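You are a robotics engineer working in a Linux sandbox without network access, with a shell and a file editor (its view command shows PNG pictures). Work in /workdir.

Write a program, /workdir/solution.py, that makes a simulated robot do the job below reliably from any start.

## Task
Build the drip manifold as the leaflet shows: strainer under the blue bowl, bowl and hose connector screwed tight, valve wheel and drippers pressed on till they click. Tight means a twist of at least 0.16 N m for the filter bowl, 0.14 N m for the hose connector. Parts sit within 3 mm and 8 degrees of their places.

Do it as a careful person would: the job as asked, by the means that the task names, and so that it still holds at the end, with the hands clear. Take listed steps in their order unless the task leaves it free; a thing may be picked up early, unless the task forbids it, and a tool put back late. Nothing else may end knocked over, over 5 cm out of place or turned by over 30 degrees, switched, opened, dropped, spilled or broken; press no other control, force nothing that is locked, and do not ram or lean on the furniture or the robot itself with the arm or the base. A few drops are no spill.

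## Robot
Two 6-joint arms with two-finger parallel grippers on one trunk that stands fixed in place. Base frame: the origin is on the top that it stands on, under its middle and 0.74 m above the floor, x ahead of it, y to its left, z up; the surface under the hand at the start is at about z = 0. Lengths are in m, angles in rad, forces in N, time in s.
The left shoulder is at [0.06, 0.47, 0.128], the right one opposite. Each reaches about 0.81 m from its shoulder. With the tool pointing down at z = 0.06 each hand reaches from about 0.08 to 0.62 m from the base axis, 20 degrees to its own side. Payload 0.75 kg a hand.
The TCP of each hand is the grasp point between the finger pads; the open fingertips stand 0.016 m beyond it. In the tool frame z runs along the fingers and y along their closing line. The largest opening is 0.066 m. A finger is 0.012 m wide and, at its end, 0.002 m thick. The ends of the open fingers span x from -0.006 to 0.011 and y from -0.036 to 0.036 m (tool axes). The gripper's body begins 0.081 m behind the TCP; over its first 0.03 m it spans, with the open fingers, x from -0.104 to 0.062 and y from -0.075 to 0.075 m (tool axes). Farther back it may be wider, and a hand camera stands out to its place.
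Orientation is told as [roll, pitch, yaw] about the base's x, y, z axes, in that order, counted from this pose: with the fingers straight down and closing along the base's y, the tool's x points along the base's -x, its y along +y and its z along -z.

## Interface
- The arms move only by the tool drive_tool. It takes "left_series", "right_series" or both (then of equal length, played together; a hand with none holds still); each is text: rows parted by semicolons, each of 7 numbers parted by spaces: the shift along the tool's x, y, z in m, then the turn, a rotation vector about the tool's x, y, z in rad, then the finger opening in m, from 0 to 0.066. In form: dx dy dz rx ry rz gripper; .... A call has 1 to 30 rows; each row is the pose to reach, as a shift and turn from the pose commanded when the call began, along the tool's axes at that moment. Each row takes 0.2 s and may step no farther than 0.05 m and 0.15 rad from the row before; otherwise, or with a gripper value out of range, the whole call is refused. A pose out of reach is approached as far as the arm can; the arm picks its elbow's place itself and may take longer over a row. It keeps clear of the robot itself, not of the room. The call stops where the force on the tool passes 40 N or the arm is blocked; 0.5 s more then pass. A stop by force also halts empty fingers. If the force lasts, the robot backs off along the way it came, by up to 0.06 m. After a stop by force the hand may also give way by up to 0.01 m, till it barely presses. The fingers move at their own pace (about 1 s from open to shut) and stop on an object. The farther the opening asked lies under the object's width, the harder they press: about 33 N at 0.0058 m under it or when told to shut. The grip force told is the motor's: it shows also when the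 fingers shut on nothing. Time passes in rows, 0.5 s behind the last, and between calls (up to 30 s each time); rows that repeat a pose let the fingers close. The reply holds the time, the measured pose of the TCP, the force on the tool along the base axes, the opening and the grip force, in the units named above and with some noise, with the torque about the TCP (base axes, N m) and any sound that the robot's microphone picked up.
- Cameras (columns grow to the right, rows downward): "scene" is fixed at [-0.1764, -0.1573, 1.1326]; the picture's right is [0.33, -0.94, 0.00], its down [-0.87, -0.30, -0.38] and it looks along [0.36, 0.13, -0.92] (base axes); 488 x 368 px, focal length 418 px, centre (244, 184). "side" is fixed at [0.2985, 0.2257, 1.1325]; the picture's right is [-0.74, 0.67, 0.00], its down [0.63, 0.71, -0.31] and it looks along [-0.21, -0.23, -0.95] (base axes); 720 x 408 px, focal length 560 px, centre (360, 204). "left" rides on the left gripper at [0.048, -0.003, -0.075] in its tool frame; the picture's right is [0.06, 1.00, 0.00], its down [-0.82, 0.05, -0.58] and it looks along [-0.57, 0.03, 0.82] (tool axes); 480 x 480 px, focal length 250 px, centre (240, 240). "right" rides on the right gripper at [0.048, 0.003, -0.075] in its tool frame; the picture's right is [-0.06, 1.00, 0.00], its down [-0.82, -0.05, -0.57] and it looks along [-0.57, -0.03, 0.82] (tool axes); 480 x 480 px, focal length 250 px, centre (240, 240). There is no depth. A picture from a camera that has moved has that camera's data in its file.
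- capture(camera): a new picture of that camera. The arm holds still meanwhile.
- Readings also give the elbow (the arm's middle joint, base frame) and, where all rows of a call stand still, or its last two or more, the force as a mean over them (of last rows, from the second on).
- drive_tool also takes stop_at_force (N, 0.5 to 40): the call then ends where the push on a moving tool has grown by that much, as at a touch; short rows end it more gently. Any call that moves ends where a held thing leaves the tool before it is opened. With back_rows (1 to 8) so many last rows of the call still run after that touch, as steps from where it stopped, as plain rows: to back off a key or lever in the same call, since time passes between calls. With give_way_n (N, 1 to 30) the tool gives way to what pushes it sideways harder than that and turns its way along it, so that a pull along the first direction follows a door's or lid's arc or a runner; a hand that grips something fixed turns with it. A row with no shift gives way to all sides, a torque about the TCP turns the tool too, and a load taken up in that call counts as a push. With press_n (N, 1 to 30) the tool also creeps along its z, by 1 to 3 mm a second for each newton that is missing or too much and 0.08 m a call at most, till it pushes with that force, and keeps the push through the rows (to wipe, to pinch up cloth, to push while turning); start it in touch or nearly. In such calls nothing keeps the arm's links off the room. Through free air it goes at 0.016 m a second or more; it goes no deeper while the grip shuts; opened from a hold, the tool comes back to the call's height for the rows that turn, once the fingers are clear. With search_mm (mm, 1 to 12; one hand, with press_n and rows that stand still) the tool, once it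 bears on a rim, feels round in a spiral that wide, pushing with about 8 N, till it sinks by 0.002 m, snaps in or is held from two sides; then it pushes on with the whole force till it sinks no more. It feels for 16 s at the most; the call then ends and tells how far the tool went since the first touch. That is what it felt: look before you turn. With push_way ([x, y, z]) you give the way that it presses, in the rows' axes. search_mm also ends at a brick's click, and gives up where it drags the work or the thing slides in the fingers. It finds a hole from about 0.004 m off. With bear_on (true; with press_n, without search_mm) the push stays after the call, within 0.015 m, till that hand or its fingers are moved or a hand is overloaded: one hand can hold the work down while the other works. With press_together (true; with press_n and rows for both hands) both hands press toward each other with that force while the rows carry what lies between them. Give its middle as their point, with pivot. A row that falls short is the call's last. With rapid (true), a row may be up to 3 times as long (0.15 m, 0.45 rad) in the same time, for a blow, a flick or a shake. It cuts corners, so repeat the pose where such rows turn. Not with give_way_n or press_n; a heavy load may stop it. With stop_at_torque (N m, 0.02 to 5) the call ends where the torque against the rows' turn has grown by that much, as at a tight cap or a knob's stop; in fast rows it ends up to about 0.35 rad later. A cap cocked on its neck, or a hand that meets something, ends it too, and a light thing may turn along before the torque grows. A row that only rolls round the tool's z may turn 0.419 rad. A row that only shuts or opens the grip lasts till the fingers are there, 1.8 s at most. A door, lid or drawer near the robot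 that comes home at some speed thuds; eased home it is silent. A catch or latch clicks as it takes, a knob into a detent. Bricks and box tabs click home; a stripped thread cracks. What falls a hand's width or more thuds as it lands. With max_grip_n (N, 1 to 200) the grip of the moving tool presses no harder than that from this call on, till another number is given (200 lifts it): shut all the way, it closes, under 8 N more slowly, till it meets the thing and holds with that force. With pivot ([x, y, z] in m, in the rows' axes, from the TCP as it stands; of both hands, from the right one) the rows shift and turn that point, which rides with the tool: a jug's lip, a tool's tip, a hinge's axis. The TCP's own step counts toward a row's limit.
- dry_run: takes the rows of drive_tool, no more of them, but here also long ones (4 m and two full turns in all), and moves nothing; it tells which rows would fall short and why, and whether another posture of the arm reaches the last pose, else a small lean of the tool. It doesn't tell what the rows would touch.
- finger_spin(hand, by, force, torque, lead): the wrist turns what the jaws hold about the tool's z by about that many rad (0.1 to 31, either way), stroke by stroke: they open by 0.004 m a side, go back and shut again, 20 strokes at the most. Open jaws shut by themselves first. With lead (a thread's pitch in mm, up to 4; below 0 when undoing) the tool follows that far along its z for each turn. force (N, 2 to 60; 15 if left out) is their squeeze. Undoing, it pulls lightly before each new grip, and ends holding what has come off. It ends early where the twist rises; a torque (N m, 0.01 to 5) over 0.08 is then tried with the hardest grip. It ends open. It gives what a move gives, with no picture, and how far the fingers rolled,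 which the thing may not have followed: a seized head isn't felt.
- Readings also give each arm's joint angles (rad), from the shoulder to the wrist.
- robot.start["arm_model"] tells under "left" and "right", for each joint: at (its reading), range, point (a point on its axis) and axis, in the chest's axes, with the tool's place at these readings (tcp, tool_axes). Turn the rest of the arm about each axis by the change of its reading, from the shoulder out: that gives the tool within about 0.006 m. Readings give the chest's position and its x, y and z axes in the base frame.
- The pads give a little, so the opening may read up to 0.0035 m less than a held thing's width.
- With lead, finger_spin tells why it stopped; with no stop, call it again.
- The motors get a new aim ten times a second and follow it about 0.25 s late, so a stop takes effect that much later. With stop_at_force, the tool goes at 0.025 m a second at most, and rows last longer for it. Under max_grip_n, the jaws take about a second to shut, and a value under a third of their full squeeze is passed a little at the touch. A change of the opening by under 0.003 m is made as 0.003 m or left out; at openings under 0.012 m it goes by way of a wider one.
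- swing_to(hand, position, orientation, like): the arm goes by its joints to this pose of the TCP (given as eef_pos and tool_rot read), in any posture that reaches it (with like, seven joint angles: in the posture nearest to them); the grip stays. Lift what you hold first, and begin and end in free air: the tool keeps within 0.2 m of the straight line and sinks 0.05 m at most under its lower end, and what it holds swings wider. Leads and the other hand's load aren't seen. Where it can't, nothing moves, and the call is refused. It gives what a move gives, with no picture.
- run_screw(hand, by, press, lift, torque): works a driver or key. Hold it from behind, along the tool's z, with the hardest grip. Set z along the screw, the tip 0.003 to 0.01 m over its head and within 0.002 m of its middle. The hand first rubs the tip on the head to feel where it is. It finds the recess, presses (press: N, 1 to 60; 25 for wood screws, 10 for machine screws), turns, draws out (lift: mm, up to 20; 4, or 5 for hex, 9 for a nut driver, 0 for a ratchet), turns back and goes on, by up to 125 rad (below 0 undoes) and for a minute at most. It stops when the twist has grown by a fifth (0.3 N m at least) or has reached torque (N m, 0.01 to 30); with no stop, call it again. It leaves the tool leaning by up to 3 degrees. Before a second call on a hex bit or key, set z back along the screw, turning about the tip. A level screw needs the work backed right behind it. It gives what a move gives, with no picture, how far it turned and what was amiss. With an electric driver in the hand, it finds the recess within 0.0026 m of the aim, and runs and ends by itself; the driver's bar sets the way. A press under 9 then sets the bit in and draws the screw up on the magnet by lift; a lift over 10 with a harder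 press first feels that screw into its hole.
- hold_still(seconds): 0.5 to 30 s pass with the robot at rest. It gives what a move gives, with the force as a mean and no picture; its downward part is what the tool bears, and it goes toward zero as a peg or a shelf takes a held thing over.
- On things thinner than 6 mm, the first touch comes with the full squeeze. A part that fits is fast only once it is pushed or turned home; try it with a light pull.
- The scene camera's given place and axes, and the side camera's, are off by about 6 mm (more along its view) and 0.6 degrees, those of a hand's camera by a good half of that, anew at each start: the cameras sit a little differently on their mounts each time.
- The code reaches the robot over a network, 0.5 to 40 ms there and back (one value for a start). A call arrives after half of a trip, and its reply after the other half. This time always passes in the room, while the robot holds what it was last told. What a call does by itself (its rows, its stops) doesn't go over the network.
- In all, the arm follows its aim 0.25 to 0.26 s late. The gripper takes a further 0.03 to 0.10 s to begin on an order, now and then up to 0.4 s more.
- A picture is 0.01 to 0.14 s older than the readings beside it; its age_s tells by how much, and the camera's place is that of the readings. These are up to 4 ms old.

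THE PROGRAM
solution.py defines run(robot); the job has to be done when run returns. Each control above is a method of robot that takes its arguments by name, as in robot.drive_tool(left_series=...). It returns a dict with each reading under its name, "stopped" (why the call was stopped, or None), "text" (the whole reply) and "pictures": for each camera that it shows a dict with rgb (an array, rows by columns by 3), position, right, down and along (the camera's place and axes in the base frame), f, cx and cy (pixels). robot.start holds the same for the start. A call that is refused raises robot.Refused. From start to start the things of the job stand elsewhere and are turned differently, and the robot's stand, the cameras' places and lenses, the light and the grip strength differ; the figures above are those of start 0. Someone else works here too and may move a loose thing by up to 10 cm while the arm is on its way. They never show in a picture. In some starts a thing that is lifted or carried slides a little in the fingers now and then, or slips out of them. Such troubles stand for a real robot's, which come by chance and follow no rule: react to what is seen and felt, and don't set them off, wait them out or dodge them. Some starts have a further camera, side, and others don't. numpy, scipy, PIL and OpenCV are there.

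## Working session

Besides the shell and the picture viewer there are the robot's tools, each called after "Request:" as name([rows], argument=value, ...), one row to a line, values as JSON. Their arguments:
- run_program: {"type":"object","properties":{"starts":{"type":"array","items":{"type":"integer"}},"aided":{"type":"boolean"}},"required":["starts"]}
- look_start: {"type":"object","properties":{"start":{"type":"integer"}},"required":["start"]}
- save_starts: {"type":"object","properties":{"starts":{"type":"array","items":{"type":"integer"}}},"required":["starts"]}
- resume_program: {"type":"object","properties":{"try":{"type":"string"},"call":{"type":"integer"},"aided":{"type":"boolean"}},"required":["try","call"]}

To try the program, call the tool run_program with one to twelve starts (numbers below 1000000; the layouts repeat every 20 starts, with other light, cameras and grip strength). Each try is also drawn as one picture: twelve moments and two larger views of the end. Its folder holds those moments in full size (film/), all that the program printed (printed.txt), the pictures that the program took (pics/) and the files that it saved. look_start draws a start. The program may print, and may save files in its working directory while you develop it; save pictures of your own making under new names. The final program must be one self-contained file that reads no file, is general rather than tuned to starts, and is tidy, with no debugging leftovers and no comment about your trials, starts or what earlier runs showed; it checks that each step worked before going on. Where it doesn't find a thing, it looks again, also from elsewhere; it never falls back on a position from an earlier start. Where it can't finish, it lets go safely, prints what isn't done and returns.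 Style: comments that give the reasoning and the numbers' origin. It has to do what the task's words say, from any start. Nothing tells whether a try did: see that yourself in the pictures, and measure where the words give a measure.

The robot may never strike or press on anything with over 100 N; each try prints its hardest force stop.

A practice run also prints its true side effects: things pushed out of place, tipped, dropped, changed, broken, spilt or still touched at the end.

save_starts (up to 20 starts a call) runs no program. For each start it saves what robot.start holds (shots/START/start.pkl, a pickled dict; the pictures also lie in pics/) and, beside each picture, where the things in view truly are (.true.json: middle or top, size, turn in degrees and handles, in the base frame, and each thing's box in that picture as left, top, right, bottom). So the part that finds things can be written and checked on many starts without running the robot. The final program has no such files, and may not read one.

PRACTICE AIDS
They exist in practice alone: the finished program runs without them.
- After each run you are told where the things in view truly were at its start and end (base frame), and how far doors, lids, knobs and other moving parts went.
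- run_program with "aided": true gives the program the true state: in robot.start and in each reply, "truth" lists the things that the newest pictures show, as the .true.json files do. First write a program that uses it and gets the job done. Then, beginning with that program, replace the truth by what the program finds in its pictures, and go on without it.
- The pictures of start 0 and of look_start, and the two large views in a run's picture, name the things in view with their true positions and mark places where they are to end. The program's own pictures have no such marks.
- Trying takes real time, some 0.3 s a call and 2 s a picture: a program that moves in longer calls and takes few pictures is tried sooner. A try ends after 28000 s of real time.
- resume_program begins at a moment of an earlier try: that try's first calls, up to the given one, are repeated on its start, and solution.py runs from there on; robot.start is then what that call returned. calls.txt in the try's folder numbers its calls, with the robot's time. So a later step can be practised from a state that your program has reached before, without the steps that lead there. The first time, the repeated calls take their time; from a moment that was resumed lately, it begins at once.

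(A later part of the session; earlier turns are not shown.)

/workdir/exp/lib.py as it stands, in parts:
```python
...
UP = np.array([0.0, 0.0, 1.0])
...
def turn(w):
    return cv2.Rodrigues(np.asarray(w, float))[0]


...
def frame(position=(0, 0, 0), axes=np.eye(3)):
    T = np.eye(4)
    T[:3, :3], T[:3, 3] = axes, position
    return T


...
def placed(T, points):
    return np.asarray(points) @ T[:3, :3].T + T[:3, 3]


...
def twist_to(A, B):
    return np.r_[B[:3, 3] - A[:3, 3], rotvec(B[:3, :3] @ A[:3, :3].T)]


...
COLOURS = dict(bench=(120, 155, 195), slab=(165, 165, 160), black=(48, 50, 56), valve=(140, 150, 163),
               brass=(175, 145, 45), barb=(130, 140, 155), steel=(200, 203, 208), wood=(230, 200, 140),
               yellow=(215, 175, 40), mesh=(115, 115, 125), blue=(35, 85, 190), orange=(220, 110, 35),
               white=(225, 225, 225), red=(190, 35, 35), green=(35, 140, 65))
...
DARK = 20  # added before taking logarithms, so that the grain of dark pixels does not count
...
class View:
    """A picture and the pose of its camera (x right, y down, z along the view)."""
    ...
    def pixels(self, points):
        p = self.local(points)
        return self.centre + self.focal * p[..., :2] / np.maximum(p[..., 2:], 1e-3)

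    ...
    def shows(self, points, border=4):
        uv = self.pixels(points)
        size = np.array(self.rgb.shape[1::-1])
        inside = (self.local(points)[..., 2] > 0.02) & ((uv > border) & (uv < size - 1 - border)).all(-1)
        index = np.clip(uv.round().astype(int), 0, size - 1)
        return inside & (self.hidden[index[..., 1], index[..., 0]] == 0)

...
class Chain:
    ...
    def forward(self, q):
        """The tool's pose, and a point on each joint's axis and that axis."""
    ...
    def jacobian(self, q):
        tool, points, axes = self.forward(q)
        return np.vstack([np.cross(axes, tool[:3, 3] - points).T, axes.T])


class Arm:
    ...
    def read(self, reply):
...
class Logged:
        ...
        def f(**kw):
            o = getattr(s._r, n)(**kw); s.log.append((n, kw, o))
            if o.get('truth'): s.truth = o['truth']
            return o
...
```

```bash
cd /workdir && cat > exp/kp2.py <<'E'
import sys; sys.path.insert(0,'/workdir/exp')
from lib import *
np.set_printoptions(suppress=True,linewidth=220,formatter={'float':lambda x:f'{x:7.2f}'})
L=pickle.load(open(f'/workdir/runs/008_start0/log.pkl','rb')); side='right'
class R: pass
r=R(); r.start=L[0][2]; a=Arm(r,side); cmd=a.chain.forward(a.aim)[0]; aim=a.aim.copy()
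def ik(T,q):
    for _ in range(10): q=q+np.linalg.solve(a.chain.jacobian(q),twist_to(a.chain.forward(q)[0],T))
    return q
for i,(n,k,o) in enumerate(L):
    if n=='drive_tool' and side+'_series' in k:
        rows=np.array([[float(v) for v in x.split()] for x in k[side+'_series'].split(';')])
        for row in rows: T=cmd@frame(row[:3],turn(row[3:6])); aim=ik(T,aim)
        cmd=T; q0=a.q; a.read(o)
        if o['stopped']: aim=a.q.copy(); cmd=a.chain.forward(aim)[0]
        W=np.r_[a.force,a.moment]
        tau=a.chain.jacobian(a.q).T@W
        if i>93: print(i,(aim-a.q)*1000,tau,W)
        elif 20<i<60: print(i,len(rows),(aim-a.q)*1000,(a.q-q0)*1000)
E
python exp/kp2.py
```

```text
21 2 [   1.54   -2.78   -1.24   -0.45    6.78   -0.58] [   0.06   -0.49    5.22    0.22   -0.76   -3.01]
22 2 [   1.65   -4.67   -1.14   -1.87   -2.08   -0.48] [  -0.12    1.89   -0.11    0.25    0.17   -0.10]
23 2 [   0.60  -31.62   -1.30   -2.81   -1.80   -0.84] [   1.05   -0.10    0.16    0.93   -0.28    0.36]
24 2 [   0.14  -29.89   -0.87    0.69   -1.99   -0.70] [   0.46   -7.45   -0.43   -3.50    0.18   -0.14]
25 2 [  -0.24  -26.38   -1.53    0.29   -3.18   -2.97] [   0.38   -3.53    0.66   -0.40   -2.04    2.27]
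26 2 [  -0.24  -26.39   -1.53   -0.64   -5.30   -2.97] [   0.00    0.00    0.00    0.00    0.00    0.00]
27 2 [  -0.24  -26.41   -1.53   -1.58   -7.41   -2.97] [   0.00    0.00    0.00    0.00    0.00    0.00]
28 2 [  -0.25  -26.24   -1.41   -2.51   -9.68   -2.97] [   0.00   -0.17   -0.12   -0.00    0.16   -0.00]
29 2 [  -1.03  -26.12   -1.50   -0.64   -6.14   -4.39] [   0.79   -0.14    0.09   -2.80   -5.65    1.42]
30 2 [  -1.88  -25.11   -1.23    1.59    1.81   -6.08] [   0.84   -1.00   -0.27   -1.46    0.47    1.68]
31 2 [  -1.95    1.88   -1.20    1.00    2.09   -5.99] [   0.07   13.33   -0.04    0.59   -0.28   -0.08]
32 7 [   1.18   -3.27  -14.19   -0.41    5.69   -5.97] [  72.38  270.23 -521.10    7.41  267.57 -279.02]
33 4 [   0.85   -3.69    1.76   -0.54   -5.52   -5.70] [   3.46   17.10   95.93   -1.28 -118.89   -0.19]
34 2 [  -1.43   -5.76    7.54    0.53   -8.96   -6.51] [   2.28    8.23   47.67   -1.08  -66.26    0.81]
35 2 [  -1.45   -5.65    0.84   -2.75    2.61    0.91] [   0.02   -0.11    6.71   -0.50   -2.33   -7.42]
36 2 [  -1.21   -7.28    0.28   -1.07   -4.70   -0.19] [  -0.24    1.63    0.56   -5.02   -0.01    1.10]
37 2 [  -1.11   -7.58    0.72    1.76   -6.24   -0.25] [  -0.10    0.30   -0.44   -0.71   -1.52    0.05]
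38 2 [  -0.87   -7.22    0.35   -2.32   -4.73    1.89] [  -0.23   -0.37    0.37    7.10   -2.46   -2.14]
39 2 [  -1.31   -7.31    0.26    1.09    2.05    0.65] [   0.44    0.10    0.09   -7.07   -0.76    1.25]
40 2 [  -1.26   -7.16    0.06    3.73    3.62    0.67] [  -0.05   -0.15    0.20   -0.02    0.10   -0.02]
41 2 [  -1.17   -7.81   -0.87    0.24    4.33    0.62] [  -0.09    0.64    0.93    6.23    0.59    0.05]
42 2 [  -1.59   -7.22   -2.36   -2.89    4.25    1.38] [   0.42   -0.58    1.49   -0.20   -0.44   -0.76]
43 2 [  -1.35   -7.12   -2.51   -6.68   -2.89    1.49] [  -0.24   -0.11    0.14   -0.10    0.07   -0.10]
44 2 [  -0.84   -7.87   -2.16   -1.24   -2.71   -0.55] [  -0.51    0.75   -0.35   -8.80   -2.50    2.03]
45 2 [  -0.89   -3.85   -2.69   -1.20    0.48   -0.60] [   0.05   -0.69    0.53   -0.04   -3.20    0.06]
46 4 [  -5.24  -35.27  -13.48    3.66    3.98    3.32] [   0.82   -9.50 -169.07    5.35  197.41  143.13]
47 4 [  -4.67   -5.63    5.54    1.39   -6.70    1.24] [  -2.92   16.29   93.85    7.12 -124.01    3.04]
48 2 [  -3.77   -3.10    2.73    0.55   -2.47   -4.53] [  -0.90    6.72   58.65   -1.44  -73.03    0.70]
49 2 [  -4.14   -3.01    0.86    0.85    2.15   -4.75] [   0.37   10.63    1.87   -0.30   -4.62    0.22]
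50 6 [   0.48   -8.26  -12.60    0.56    4.87    3.88] [  28.14  319.63 -668.35   -0.01  367.06  275.62]
51 4 [   2.94  -44.61    7.17   -1.61   -8.70    1.51] [   0.18   -0.61  115.86    1.88 -126.24    8.01]
52 2 [   2.94  -42.69    6.43   -3.50   -5.21   -2.02] [   2.45   -1.83   65.28   -0.28  -73.99   -1.84]
53 2 [   1.56  -43.18    4.09   -3.76   -0.83    0.67] [   1.38    0.51    2.34   -1.64    3.27   -2.70]
54 2 [   1.92  -43.14    4.00   -6.94   -9.12    0.85] [  -0.37   -0.06    0.10   -0.12    0.05   -0.17]
55 2 [  -0.37  -43.10    3.70   -0.20   -9.80   -0.43] [   2.30   -0.06    0.30   -9.11   -2.72    1.28]
56 2 [  -1.20   -5.84    0.97    0.77   -2.25   -1.95] [   0.83    0.17    2.72   -0.97   -7.55    1.52]
57 4 [   1.22  -10.61  -17.25    3.20    7.65   -5.69] [   1.81   -1.61 -174.27    7.42  195.47 -130.88]
58 4 [   1.16  -44.72    6.08    4.73   -8.20   -6.76] [   2.48   -1.64  106.42    0.90 -116.38   -2.65]
59 2 [   0.82  -43.48    5.30    5.29   -6.68   -6.03] [   0.33   -1.15   68.48   -0.57  -74.18   -0.73]
94 [   0.96  -12.15   -5.01   -0.20   -1.22    0.52] [  -0.39    0.72    2.25   -0.18    1.20   -0.01] [  -1.00   -6.80   -2.00    0.15   -0.05    0.01]
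95 [   1.39  -12.29   -4.84   -2.28   -1.36   -0.02] [  -0.04    0.15    1.01   -0.06    0.75    0.00] [  -0.81   -3.15   -0.11   -0.11   -0.01    0.00]
96 [  -0.19  -39.92  -12.47   -1.38    2.97    0.98] [   0.00    1.09    0.84   -0.04   -0.03    0.02] [  -0.20   -0.50   -2.90    0.12   -0.09   -0.02]
97 [  -2.41  -21.94    0.93   -1.91   -2.88    0.91] [   0.29    0.06   -1.49    0.19   -0.86    0.02] [   3.70    3.60    0.80   -0.11    0.11   -0.02]
98 [  -1.32   -2.28    4.90   -1.21   -6.64    0.41] [   0.07   -0.78   -1.02    0.01   -0.07   -0.03] [   1.00    0.80    3.10   -0.09    0.16    0.03]
99 [   0.68   -3.01    6.69   -0.11   -9.51   -4.27] [  -0.12   -0.59   -0.70   -0.01    0.00    0.03] [   0.80    0.10    2.50   -0.06    0.14   -0.03]
100 [  -0.91   -4.66    5.83   -0.01   -6.76   -4.09] [  -0.07   -0.67   -0.81   -0.10   -0.03   -0.02] [   0.96    0.20    2.71   -0.12    0.11    0.02]
101 [  -2.62   -3.87    6.15   -0.29   -9.12   -1.83] [   0.01   -0.67   -1.00    0.00   -0.15   -0.00] [   1.28    0.81    2.48   -0.08    0.13    0.00]
102 [  -2.51    1.07    3.25    0.56   -2.87    0.94] [  -0.07   -0.86   -1.13   -0.02   -0.15    0.01] [   1.36    0.55    3.15   -0.07    0.13   -0.01]
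103 [  -2.83    1.26    0.84    0.35   -0.94    0.87] [  -0.07   -0.61   -0.77   -0.00   -0.03    0.03] [   0.93    0.38    2.50   -0.09    0.15   -0.03]
104 [  -2.76    0.91   -4.80    1.44  -11.00   -2.46] [  -0.01   -0.69    0.81    0.01    1.04    0.01] [  -3.42   -2.10    5.11   -0.12    0.20   -0.01]
105 [  -2.40    8.04   -0.70    0.99  -22.50   -7.09] [   0.09   -3.00    0.58    0.05    2.16    0.09] [  -7.83   -3.98   16.35   -0.34    0.27   -0.09]
106 [   0.00    0.00    0.00    0.00    0.00    0.00] [   0.37   -8.20   -2.95    0.26    2.28    0.05] [  -9.94   -4.26   35.59   -0.05    0.11   -0.05]
107 [  -0.36  -16.52  -13.12    1.14   13.87    2.87] [  -0.22    1.11    1.40   -0.08    0.13    0.02] [  -0.70   -1.30   -4.30    0.09   -0.10   -0.02]
108 [   1.18  -10.42  -16.90   -0.44   12.51    0.36] [   0.23    0.92    0.75    0.21   -0.36    0.01] [   0.40    1.30   -3.80    0.11   -0.12   -0.01]
109 [   1.67   10.18  -19.05   11.02   12.14    0.81] [  -0.05    1.01    2.42   -0.06    1.19   -0.04] [  -3.40   -5.80   -3.00    0.11   -0.11    0.04]
110 [  -2.28    8.10    3.36   12.15   -1.83   -5.72] [   0.08   -0.78   -1.11    0.02   -0.33    0.02] [   1.10    2.20    1.60   -0.15    0.06   -0.02]
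111 [  -1.94  -24.63    1.06   11.03    2.40   -6.03] [   0.23   -0.23   -2.11    0.04   -1.24   -0.03] [   3.30    6.20   -0.70   -0.15    0.06    0.03]
112 [  -1.82    8.85    0.13   10.60    5.27   -5.87] [   0.25   -0.96   -1.03    0.08   -0.20   -0.01] [   0.50    1.83    2.16   -0.15    0.08    0.01]
113 [  -1.91   10.29    0.81   10.56    3.66   -5.91] [   0.13   -1.03   -1.12    0.02   -0.22    0.01] [   0.78    1.87    2.32   -0.18    0.06   -0.01]
114 [  -1.77    9.69    1.11   11.24    5.47   -6.02] [   0.09   -1.08   -1.11    0.06   -0.22    0.04] [   0.70    1.70    2.37   -0.13    0.07   -0.04]
115 [  -2.44    7.68    1.72   11.37    5.35   -6.39] [   0.13   -0.96   -1.00    0.07   -0.22    0.04] [   0.53    1.61    2.03   -0.10    0.04   -0.04]
116 [  -2.02    8.35    3.20   11.55    3.99   -6.23] [   0.03   -0.88   -0.95    0.02   -0.17    0.03] [   0.81    1.58    1.98   -0.17    0.08   -0.03]
117 [  -1.89   13.47    3.84   11.38   -1.35   -6.63] [  -0.14   -4.43   -2.51   -0.07    0.28    0.03] [   0.31    0.04   10.85   -0.31    0.13   -0.03]
118 [  -1.47   19.27    5.82   11.16   -8.09   -6.36] [  -0.26   -6.26   -2.57   -0.10    1.01    0.08] [  -1.31   -2.87   16.08   -0.39    0.14   -0.08]
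119 [  -1.48   25.44    7.18   11.54  -14.69   -6.48] [   0.14   -8.51   -3.10    0.01    1.64    0.04] [  -3.31   -4.53   22.23   -0.53    0.21   -0.04]
120 [  -1.52   32.83    6.34   11.68  -17.73   -6.55] [   0.10  -10.32   -2.94    0.03    2.56    0.07] [  -5.40   -7.93   27.76   -0.65    0.30   -0.07]
121 [  -1.41   39.19    7.21   11.33  -23.42   -6.41] [   0.17  -12.44   -3.35    0.02    3.11    0.09] [  -7.07  -10.22   33.35   -0.69    0.25   -0.09]
122 [  -1.86  -28.46  -13.78   10.08    9.05   -4.24] [  -0.06    1.22    1.01    0.01    0.05    0.02] [  -0.50   -1.00   -3.00    0.16   -0.07   -0.02]
```

```bash
cd /workdir && cat tools_leaf.py; python - <<'E'
import json,numpy as np
for s in range(20):
    T={t['name']:t for f in ('scene','side') for t in json.load(open(f'shots/{s}/pics/000_{f}.true.json'))['things']}
    l=T.get('manifold leaflet'); m=T['drip manifold']; w=T['valve wheel']; c=T['hose connector']
    print(s,l['centre'],l['size'],l['yaw'],'man',m['centre'][:2],m['yaw'],'wheel',w['centre'][:2],'conn',c['centre'][:2])
E
```

```text
import pickle,numpy as np,cv2
ims=[]
for s in range(20):
    d=pickle.load(open(f'shots/{s}/start.pkl','rb'))
    row=[]
    for c in ['scene','side']:
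        im=d['pictures'][c]['rgb']
        import json
        th=[t for t in json.load(open(f'shots/{s}/pics/000_{c}.true.json'))['things'] if t['name']=='manifold leaflet' and 'box' in t]
        if th: 
            b=th[0]['box']; cr=im[b[1]:b[3],b[0]:b[2]]
        else:
            hsv=cv2.cvtColor(im,cv2.COLOR_RGB2HSV)
            m=((hsv[...,2]>np.percentile(hsv[...,2],88))&(hsv[...,1]<60)).astype(np.uint8)
            m=cv2.morphologyEx(m,cv2.MORPH_CLOSE,np.ones((5,5)))
            n,l,st,_=cv2.connectedComponentsWithStats(m)
            k=1+np.argmax(st[1:,4]); x,y,w,h=st[k,:4]; cr=im[y:y+h,x:x+w]
        f=min(480/cr.shape[1],380/cr.shape[0])
        cr=cv2.resize(cr,None,fx=f,fy=f,interpolation=cv2.INTER_CUBIC)
        o=np.zeros((380,480,3),np.uint8); o[:cr.shape[0],:cr.shape[1]]=cr[:380,:480]
        cv2.putText(o,str(s),(5,20),0,0.7,(255,255,0),2)
        row.append(o)
    ims.append(row[0])
g=np.vstack([np.hstack(ims[i*4:i*4+4]) for i in range(5)])
cv2.imwrite(f'view/a.png',g[...,::-1])
0 [0.469, -0.148, 0.133] [0.42, 0.193, 0.265] -95.0 man [0.16, -0.173] -98.0 wheel [0.056, 0.104] conn [0.14, 0.138]
1 [0.342, 0.018, 0.133] [0.42, 0.193, 0.265] -88.0 man [0.146, -0.149] -89.0 wheel [0.011, 0.121] conn [0.094, 0.16]
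2 [0.406, -0.08, 0.133] [0.42, 0.193, 0.265] -105.0 man [0.149, -0.141] -94.0 wheel [0.019, 0.125] conn [0.101, 0.166]
3 [0.457, 0.078, 0.133] [0.42, 0.193, 0.265] -63.0 man [0.159, -0.134] -90.0 wheel [0.074, 0.119] conn [0.151, 0.168]
4 [0.395, -0.047, 0.133] [0.42, 0.193, 0.265] -88.0 man [0.174, -0.141] -90.0 wheel [0.094, 0.134] conn [0.177, 0.173]
5 [0.376, 0.006, 0.133] [0.42, 0.193, 0.265] -71.0 man [0.152, -0.145] -92.0 wheel [0.033, 0.118] conn [0.112, 0.164]
6 [0.423, 0.033, 0.133] [0.42, 0.193, 0.265] -69.0 man [0.169, -0.125] -80.0 wheel [0.028, 0.124] conn [0.104, 0.174]Traceback (most recent call last):
  File "<stdin>", line 5, in <module>
TypeError: 'NoneType' object is not subscriptable
```

View /workdir/runs/006_start0/film.png

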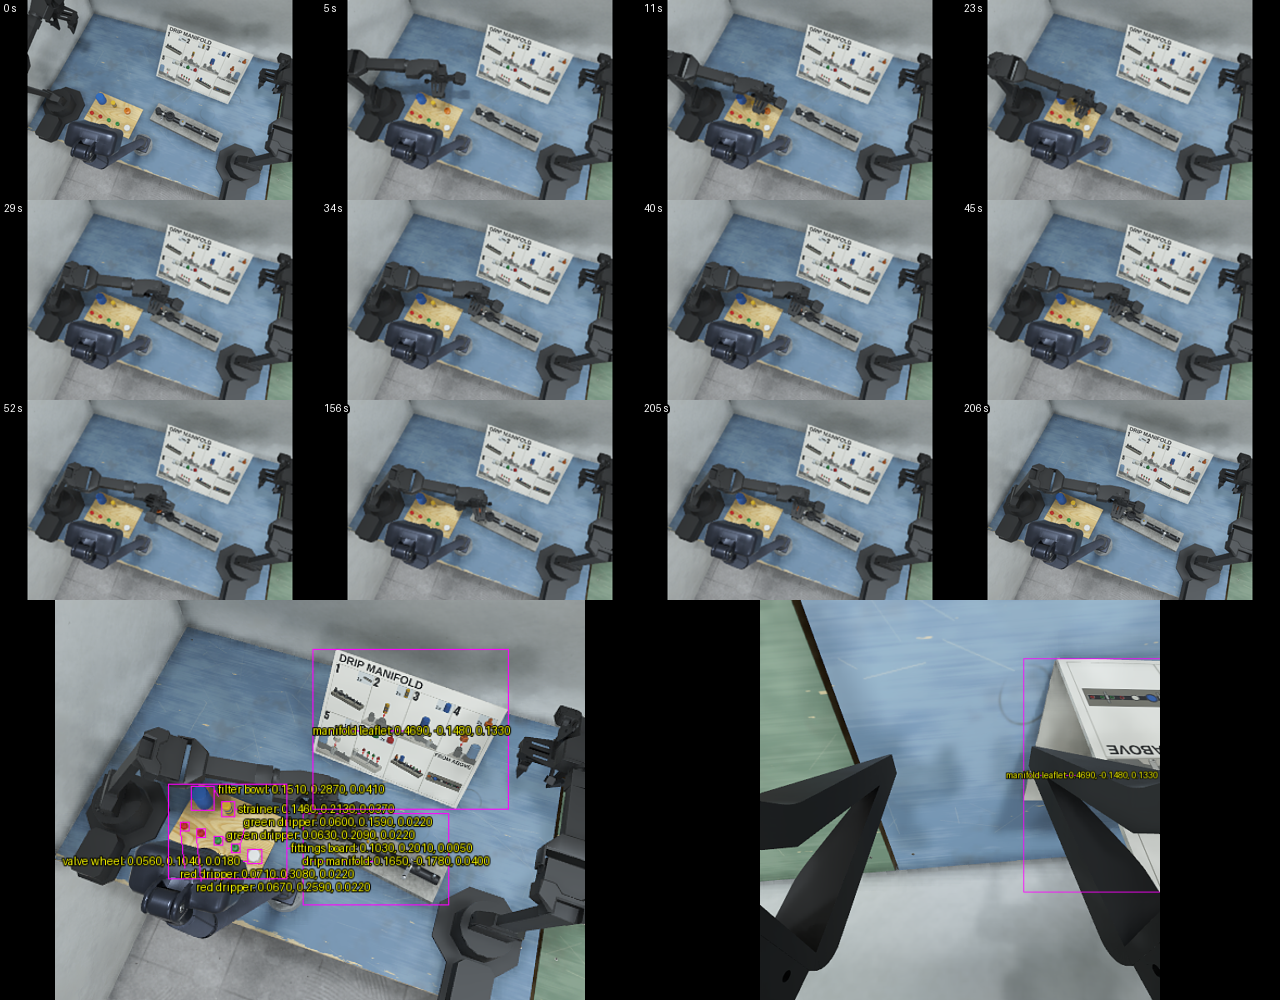

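```bash
cd /workdir && cat > exp/lf.py <<'E'
import sys; sys.path.insert(0,'/workdir/exp')
from lib import *
import json
tiles=[];crops=[]
for s in range(20):
    d=pickle.load(open(f'shots/{s}/start.pkl','rb'))
    T={t['name']:t for f in ('scene','side','left','right') for t in json.load(open(f'shots/{s}/pics/000_{f}.true.json'))['things']}
    l=T.get('manifold leaflet')
    if not l: print(s,'none'); continue
    P=frame([*l['centre'][:2],0],turn(np.radians(l['yaw'])*UP))
    print(s,l['centre'],l['yaw'])
    for c in ('scene','side'):
        v=View(d['pictures'][c]); im=v.rgb.copy()
        for top in (0.0,0.03,0.06,0.0965):
            q=v.pixels(placed(P,[(-.21,-.0965,0),(.21,-.0965,0),(.21,top,.265),(-.21,top,.265)]))
            cv2.polylines(im,[q.round().astype(np.int32)],True,(255,0,0),1)
        if s in (0,2,3,4): tiles.append(cv2.resize(im,(720,int(720*im.shape[0]/im.shape[1]))))
H=max(t.shape[0] for t in tiles)
tiles=[np.pad(t,((0,H-t.shape[0]),(0,0),(0,0))) for t in tiles]
cv2.imwrite('view/a.png',np.vstack([np.hstack(tiles[i:i+2]) for i in range(0,6,2)])[...,::-1])
E
python exp/lf.py
```

```text
0 [0.469, -0.148, 0.133] -95.0
1 [0.342, 0.018, 0.133] -88.0
2 [0.406, -0.08, 0.133] -105.0
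3 [0.457, 0.078, 0.133] -63.0
4 [0.395, -0.047, 0.133] -88.0
5 [0.376, 0.006, 0.133] -71.0
6 [0.423, 0.033, 0.133] -69.0
7 none
8 [0.374, -0.107, 0.133] -78.0
9 [0.442, -0.05, 0.133] -78.0
10 none
11 none
12 none
13 [0.472, -0.052, 0.133] -81.0
14 none
15 none
16 none
17 [0.382, -0.088, 0.133] -87.0
18 [0.413, 0.073, 0.133] -101.0
19 [0.454, -0.071, 0.133] -77.0
```

View /workdir/view/a.png

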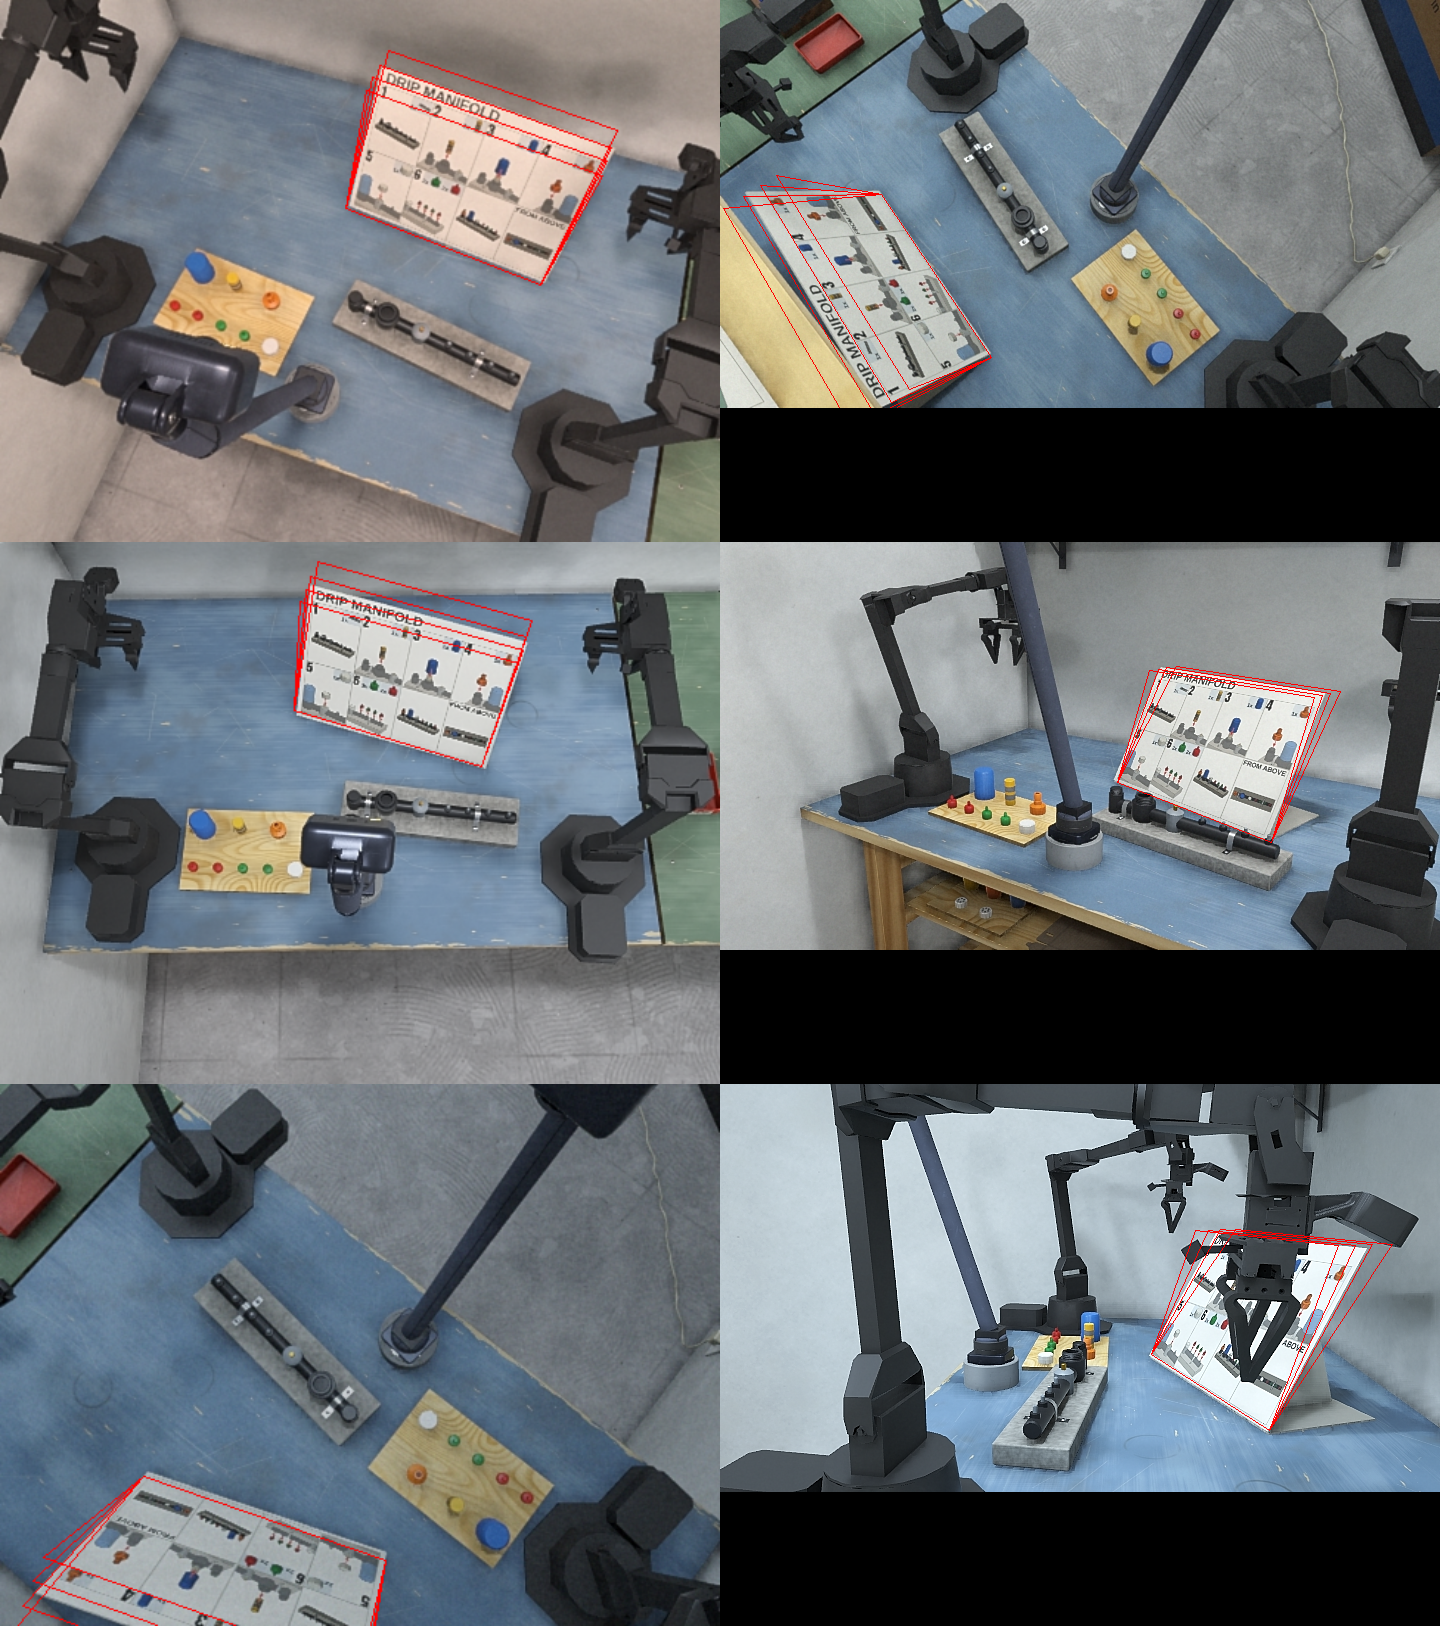

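```bash
cd /workdir && cat > exp/col.py <<'E'
import sys; sys.path.insert(0,'/workdir/exp')
from lib import *
import json
np.set_printoptions(suppress=True,linewidth=220,formatter={'float':lambda x:f'{x:5.2f}'})
def feat(rgb):
    l=np.log(np.asarray(rgb,float)+DARK); return np.stack([l[...,2]-l[...,0],l[...,1]-(l[...,0]+l[...,2])/2,l.mean(-1)],-1)
rng=np.random.default_rng(0); acc={}
for s in range(20):
    d=pickle.load(open(f'shots/{s}/start.pkl','rb'))
    T={t['name']:t for f in ('scene','side','left','right') for t in json.load(open(f'shots/{s}/pics/000_{f}.true.json'))['things']}
    for c in ('scene','side'):
        v=View(d['pictures'][c]); F=feat(v.smooth)
        def med(P):
            P=P[v.shows(P)]
            if len(P)<5: return np.full(3,np.nan)
            uv=v.pixels(P).round().astype(int); return np.median(F[uv[:,1],uv[:,0]],0)
        P=np.c_[rng.uniform(-0.05,0.32,3000),rng.uniform(-0.35,0.35,3000),np.zeros(3000)]; P=P[v.shows(P)]
        uv=v.pixels(P).round().astype(int); f=F[uv[:,1],uv[:,0]]; b=np.median(f[f[:,0]>np.percentile(f[:,0],65)],0)
        m=T['drip manifold']; M=frame([*m['centre'][:2],0],turn(np.radians(m['yaw'])*UP)); u=np.linspace(-.15,.15,40)
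        out={'slab':med(placed(M,np.c_[u,0.035*(-1)**np.arange(40),0*u+.03])),'pipe':med(placed(M,np.c_[u,0*u,0*u+.055])),'valve':med(placed(M,np.c_[-0.0226+u*0.05,0.01*(-1)**np.arange(40),0*u+.065]))}
        st=T['strainer']; out['wood']=med(np.array(st['centre'])*(1,1,0)+np.c_[rng.uniform(-.03,.03,(60,2)),np.full(60,.009)])
        l=T.get('manifold leaflet')
        if l:
            L=frame([*l['centre'][:2],0],turn(np.radians(l['yaw'])*UP)); h=rng.random(200)
            out['leaf']=med(placed(L,np.c_[rng.uniform(-.2,.2,200),-.0965+.153*h,.265*h]))
        print(s,c[:2],b,' '.join(f'{k} {x-b}' for k,x in out.items()))
        for k,x in out.items(): acc.setdefault(k,[]).append(x-b)
for k,x in acc.items(): print(k,np.nanmedian(x,0),np.nanstd(x,0))
print({k:feat(c)-feat(COLOURS['bench']) for k,c in COLOURS.items()})
E
python exp/col.py
```

```text
0 sc [ 0.18 -0.00  5.04] slab [-0.35 -0.01  0.09] pipe [-0.25 -0.02 -0.50] valve [-0.26 -0.01  0.02] wood [-0.77  0.08  0.17] leaf [-0.35 -0.01  0.37]
0 si [ 0.34  0.03  4.99] slab [-0.35 -0.00  0.09] pipe [-0.26 -0.02 -0.58] valve [-0.23 -0.01 -0.02] wood [-0.78  0.08  0.12] leaf [-0.35 -0.00  0.38]
1 sc [ 0.30  0.01  4.98] slab [-0.33 -0.01  0.10] pipe [-0.25 -0.02 -0.36] valve [-0.23 -0.01  0.08] wood [-0.72  0.08  0.24] leaf [-0.33 -0.01  0.19]
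1 si [ 0.34  0.01  4.94] slab [-0.33 -0.01 -0.00] pipe [-0.25 -0.02 -0.77] valve [-0.22 -0.01 -0.12] wood [-0.73  0.09  0.24] leaf [-0.34 -0.00  0.31]
2 sc [ 0.33  0.01  5.05] slab [-0.33 -0.01  0.09] pipe [-0.31 -0.01 -0.37] valve [-0.32 -0.01  0.06] wood [-0.80  0.09  0.09] leaf [-0.34 -0.00  0.39]
2 si [ 0.32  0.02  5.10] slab [-0.30 -0.01 -0.10] pipe [-0.22 -0.02 -0.79] valve [-0.23 -0.01  0.13] wood [-0.74  0.09  0.19] leaf [-0.34 -0.00  0.38]
3 sc [ 0.41  0.02  4.82] slab [-0.34 -0.01  0.11] pipe [-0.25 -0.02 -0.83] valve [-0.28 -0.01  0.04] wood [-0.78  0.09  0.12] leaf [-0.36 -0.01  0.43]
3 si [ 0.42  0.03  5.19] slab [-0.34 -0.01  0.12] pipe [-0.25 -0.02 -0.87] valve [-0.26 -0.01 -0.85] wood [-0.73  0.05 -0.23] leaf [-0.35 -0.01  0.10]
4 sc [ 0.36  0.02  5.07] slab [-0.32 -0.00  0.12] pipe [-0.23 -0.01 -0.78] valve [-0.27 -0.01  0.09] wood [-0.69  0.08  0.20] leaf [-0.33 -0.01  0.43]
4 si [ 0.33  0.03  5.12] slab [-0.32 -0.01  0.06] pipe [-0.24 -0.02 -0.85] valve [-0.20 -0.01  0.13] wood [-0.76  0.09  0.16] leaf [-0.33 -0.01  0.37]
5 sc [ 0.44 -0.01  5.13] slab [-0.34 -0.01  0.13] pipe [-0.24 -0.02 -0.58] valve [-0.24 -0.01  0.07] wood [-0.76  0.08  0.19] leaf [-0.39  0.00  0.45]
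5 si [ 0.41  0.01  5.12] slab [-0.33 -0.01  0.10] pipe [-0.26 -0.02 -0.80] valve [-0.24 -0.01  0.06] wood [-0.90  0.06 -0.35] leaf [-0.36 -0.01  0.42]
6 sc [ 0.22  0.00  5.20] slab [-0.30 -0.00  0.09] pipe [-0.24 -0.01 -0.62] valve [-0.24 -0.01 -0.06] wood [-0.66  0.08  0.16] leaf [-0.30 -0.01  0.34]
6 si [ 0.32  0.02  5.15] slab [-0.31 -0.00  0.10] pipe [-0.21 -0.01 -0.48] valve [-0.18 -0.00 -0.31] wood [-0.61  0.01 -0.46] leaf [-0.30 -0.01  0.30]
7 sc [ 0.30  0.00  5.04] slab [-0.33 -0.01  0.12] pipe [-0.27 -0.02 -0.42] valve [-0.31 -0.01  0.13] wood [-0.75  0.08  0.14]
7 si [ 0.39 -0.01  5.17] slab [-0.31 -0.01  0.04] pipe [-0.22 -0.02 -0.86] valve [-0.21 -0.01  0.06] wood [-0.93  0.09 -0.13]
8 sc [ 0.33  0.00  5.17] slab [-0.32 -0.00  0.13] pipe [-0.23 -0.02 -0.58] valve [-0.25 -0.01  0.15] wood [-0.68  0.08  0.20] leaf [-0.33 -0.01  0.38]
8 si [ 0.33  0.02  5.17] slab [-0.32 -0.01  0.13] pipe [-0.22 -0.02 -0.62] valve [-0.22 -0.01 -0.58] wood [-0.72  0.08  0.14] leaf [-0.32 -0.01  0.38]
9 sc [ 0.28  0.02  4.94] slab [-0.34 -0.00  0.12] pipe [-0.26 -0.02 -0.69] valve [-0.31 -0.00 -0.01] wood [-0.78  0.09  0.14] leaf [-0.33 -0.01  0.42]
9 si [ 0.29  0.02  5.00] slab [-0.34 -0.00  0.11] pipe [-0.27 -0.02 -0.39] valve [-0.24 -0.01  0.06] wood [-0.75  0.09  0.20] leaf [-0.33 -0.00  0.43]
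10 sc [ 0.34  0.02  5.05] slab [-0.33 -0.00  0.14] pipe [-0.25 -0.01 -0.59] valve [-0.24 -0.01  0.11] wood [-0.73  0.09  0.17]
10 si [ 0.29  0.01  5.07] slab [-0.33 -0.00  0.12] pipe [-0.26 -0.02 -0.36] valve [-0.23 -0.01  0.04] wood [-0.78  0.09  0.15]
11 sc [ 0.27  0.00  5.11] slab [-0.33 -0.00  0.07] pipe [-0.24 -0.02 -0.46] valve [-0.22 -0.01  0.02] wood [-0.79  0.10  0.06]
11 si [ 0.37  0.01  5.10] slab [-0.30 -0.01  0.08] pipe [-0.26 -0.02 -0.24] valve [-0.24 -0.01  0.09] wood [-0.73  0.08  0.01]
12 sc [ 0.37  0.02  5.07] slab [-0.33 -0.00  0.13] pipe [-0.24 -0.02 -0.27] valve [-0.23 -0.01  0.08] wood [-0.72  0.08  0.17]
12 si [ 0.37  0.02  5.23] slab [-0.29 -0.01 -0.05] pipe [-0.21 -0.02 -0.53] valve [-0.17 -0.01  0.00] wood [-0.71  0.09  0.01]
13 sc [ 0.38  0.02  4.99] slab [-0.34 -0.01  0.10] pipe [-0.28 -0.01 -0.58] valve [-0.34 -0.00  0.09] wood [-0.77  0.08  0.15] leaf [-0.36 -0.01  0.42]
13 si [ 0.38  0.03  5.13] slab [-0.35 -0.01  0.08] pipe [-0.26 -0.02 -0.67] valve [-0.23 -0.02  0.07] wood [-0.79  0.08  0.10] leaf [-0.36 -0.01  0.37]
14 sc [ 0.36  0.03  5.11] slab [-0.32 -0.01  0.09] pipe [-0.23 -0.01 -0.70] valve [-0.26 -0.01  0.12] wood [-0.74  0.08  0.11]
14 si [ 0.36  0.03  5.19] slab [-0.29 -0.01 -0.09] pipe [-0.23 -0.02 -0.46] valve [-0.23 -0.01  0.14] wood [-0.71  0.08  0.11]
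15 sc [ 0.31  0.02  4.98] slab [-0.23 -0.01 -0.06] pipe [-0.31 -0.01  0.03] valve [-0.30 -0.01  0.13] wood [-0.73  0.09  0.18]
15 si [ 0.32  0.00  5.08] slab [-0.30 -0.01 -0.04] pipe [-0.21 -0.01 -0.63] valve [-0.28 -0.00  0.18] wood [-0.74  0.09 -0.07]
16 sc [ 0.29  0.03  5.00] slab [-0.33 -0.00  0.15] pipe [-0.26 -0.02 -0.49] valve [-0.24 -0.01  0.06] wood [-0.73  0.09  0.13]
16 si [ 0.32  0.02  5.18] slab [-0.32 -0.00  0.10] pipe [-0.24 -0.01 -0.77] valve [-0.22 -0.01  0.10] wood [-0.72  0.09  0.15]
17 sc [ 0.29  0.01  5.15] slab [-0.31 -0.00  0.09] pipe [-0.24 -0.01 -0.37] valve [-0.23 -0.01  0.12] wood [-0.69  0.09  0.16] leaf [-0.29 -0.00  0.37]
17 si [ 0.32  0.03  5.16] slab [-0.30 -0.00  0.11] pipe [-0.23 -0.01 -0.90] valve [-0.20 -0.01  0.13] wood [-0.74  0.09 -0.27] leaf [-0.29 -0.00  0.35]
18 sc [ 0.35  0.04  5.07] slab [-0.35 -0.01  0.12] pipe [-0.29 -0.01 -0.61] valve [-0.32 -0.01  0.13] wood [-0.79  0.09  0.14] leaf [-0.35 -0.01  0.40]
18 si [ 0.33  0.03  5.07] slab [-0.32 -0.01 -0.07] pipe [-0.25 -0.02 -0.64] valve [-0.22 -0.01  0.12] wood [-0.73  0.09  0.17] leaf [-0.34 -0.01  0.34]
19 sc [ 0.22  0.03  5.00] slab [-0.34 -0.00  0.10] pipe [-0.27 -0.02 -0.52] valve [-0.25 -0.01  0.10] wood [-0.77  0.10  0.15] leaf [-0.32 -0.01  0.44]
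19 si [ 0.23  0.04  5.06] slab [-0.34 -0.00  0.11] pipe [-0.26 -0.02 -0.83] valve [-0.22 -0.01  0.14] wood [-0.80  0.10  0.01] leaf [-0.31 -0.01 -0.76]
slab [-0.33 -0.01  0.10] [ 0.02  0.00  0.07]
pipe [-0.25 -0.02 -0.59] [ 0.02  0.00  0.20]
valve [-0.24 -0.01  0.08] [ 0.04  0.00  0.19]
wood [-0.74  0.09  0.14] [ 0.06  0.02  0.16]
leaf [-0.33 -0.01  0.38] [ 0.02  0.00  0.23]
{'bench': array([ 0.00,  0.00,  0.00]), 'slab': array([-0.46,  0.01,  0.05]), 'black': array([-0.32, -0.04, -0.89]), 'valve': array([-0.29, -0.02, -0.02]), 'brass': array([-1.53,  0.37, -0.31]), 'barb': array([-0.27, -0.02, -0.08]), 'steel': array([-0.39, -0.01,  0.25]), 'wood': array([-0.88,  0.09,  0.17]), 'yellow': array([-1.79,  0.49, -0.22]), 'mesh': array([-0.36, -0.04, -0.23]), 'blue': array([ 0.91, -0.03, -0.49]), 'orange': array([-1.90,  0.11, -0.37]), 'white': array([-0.43, -0.01,  0.34]), 'red': array([-1.77, -0.68, -0.71]), 'green': array([ 0.01,  0.84, -0.65])}
```

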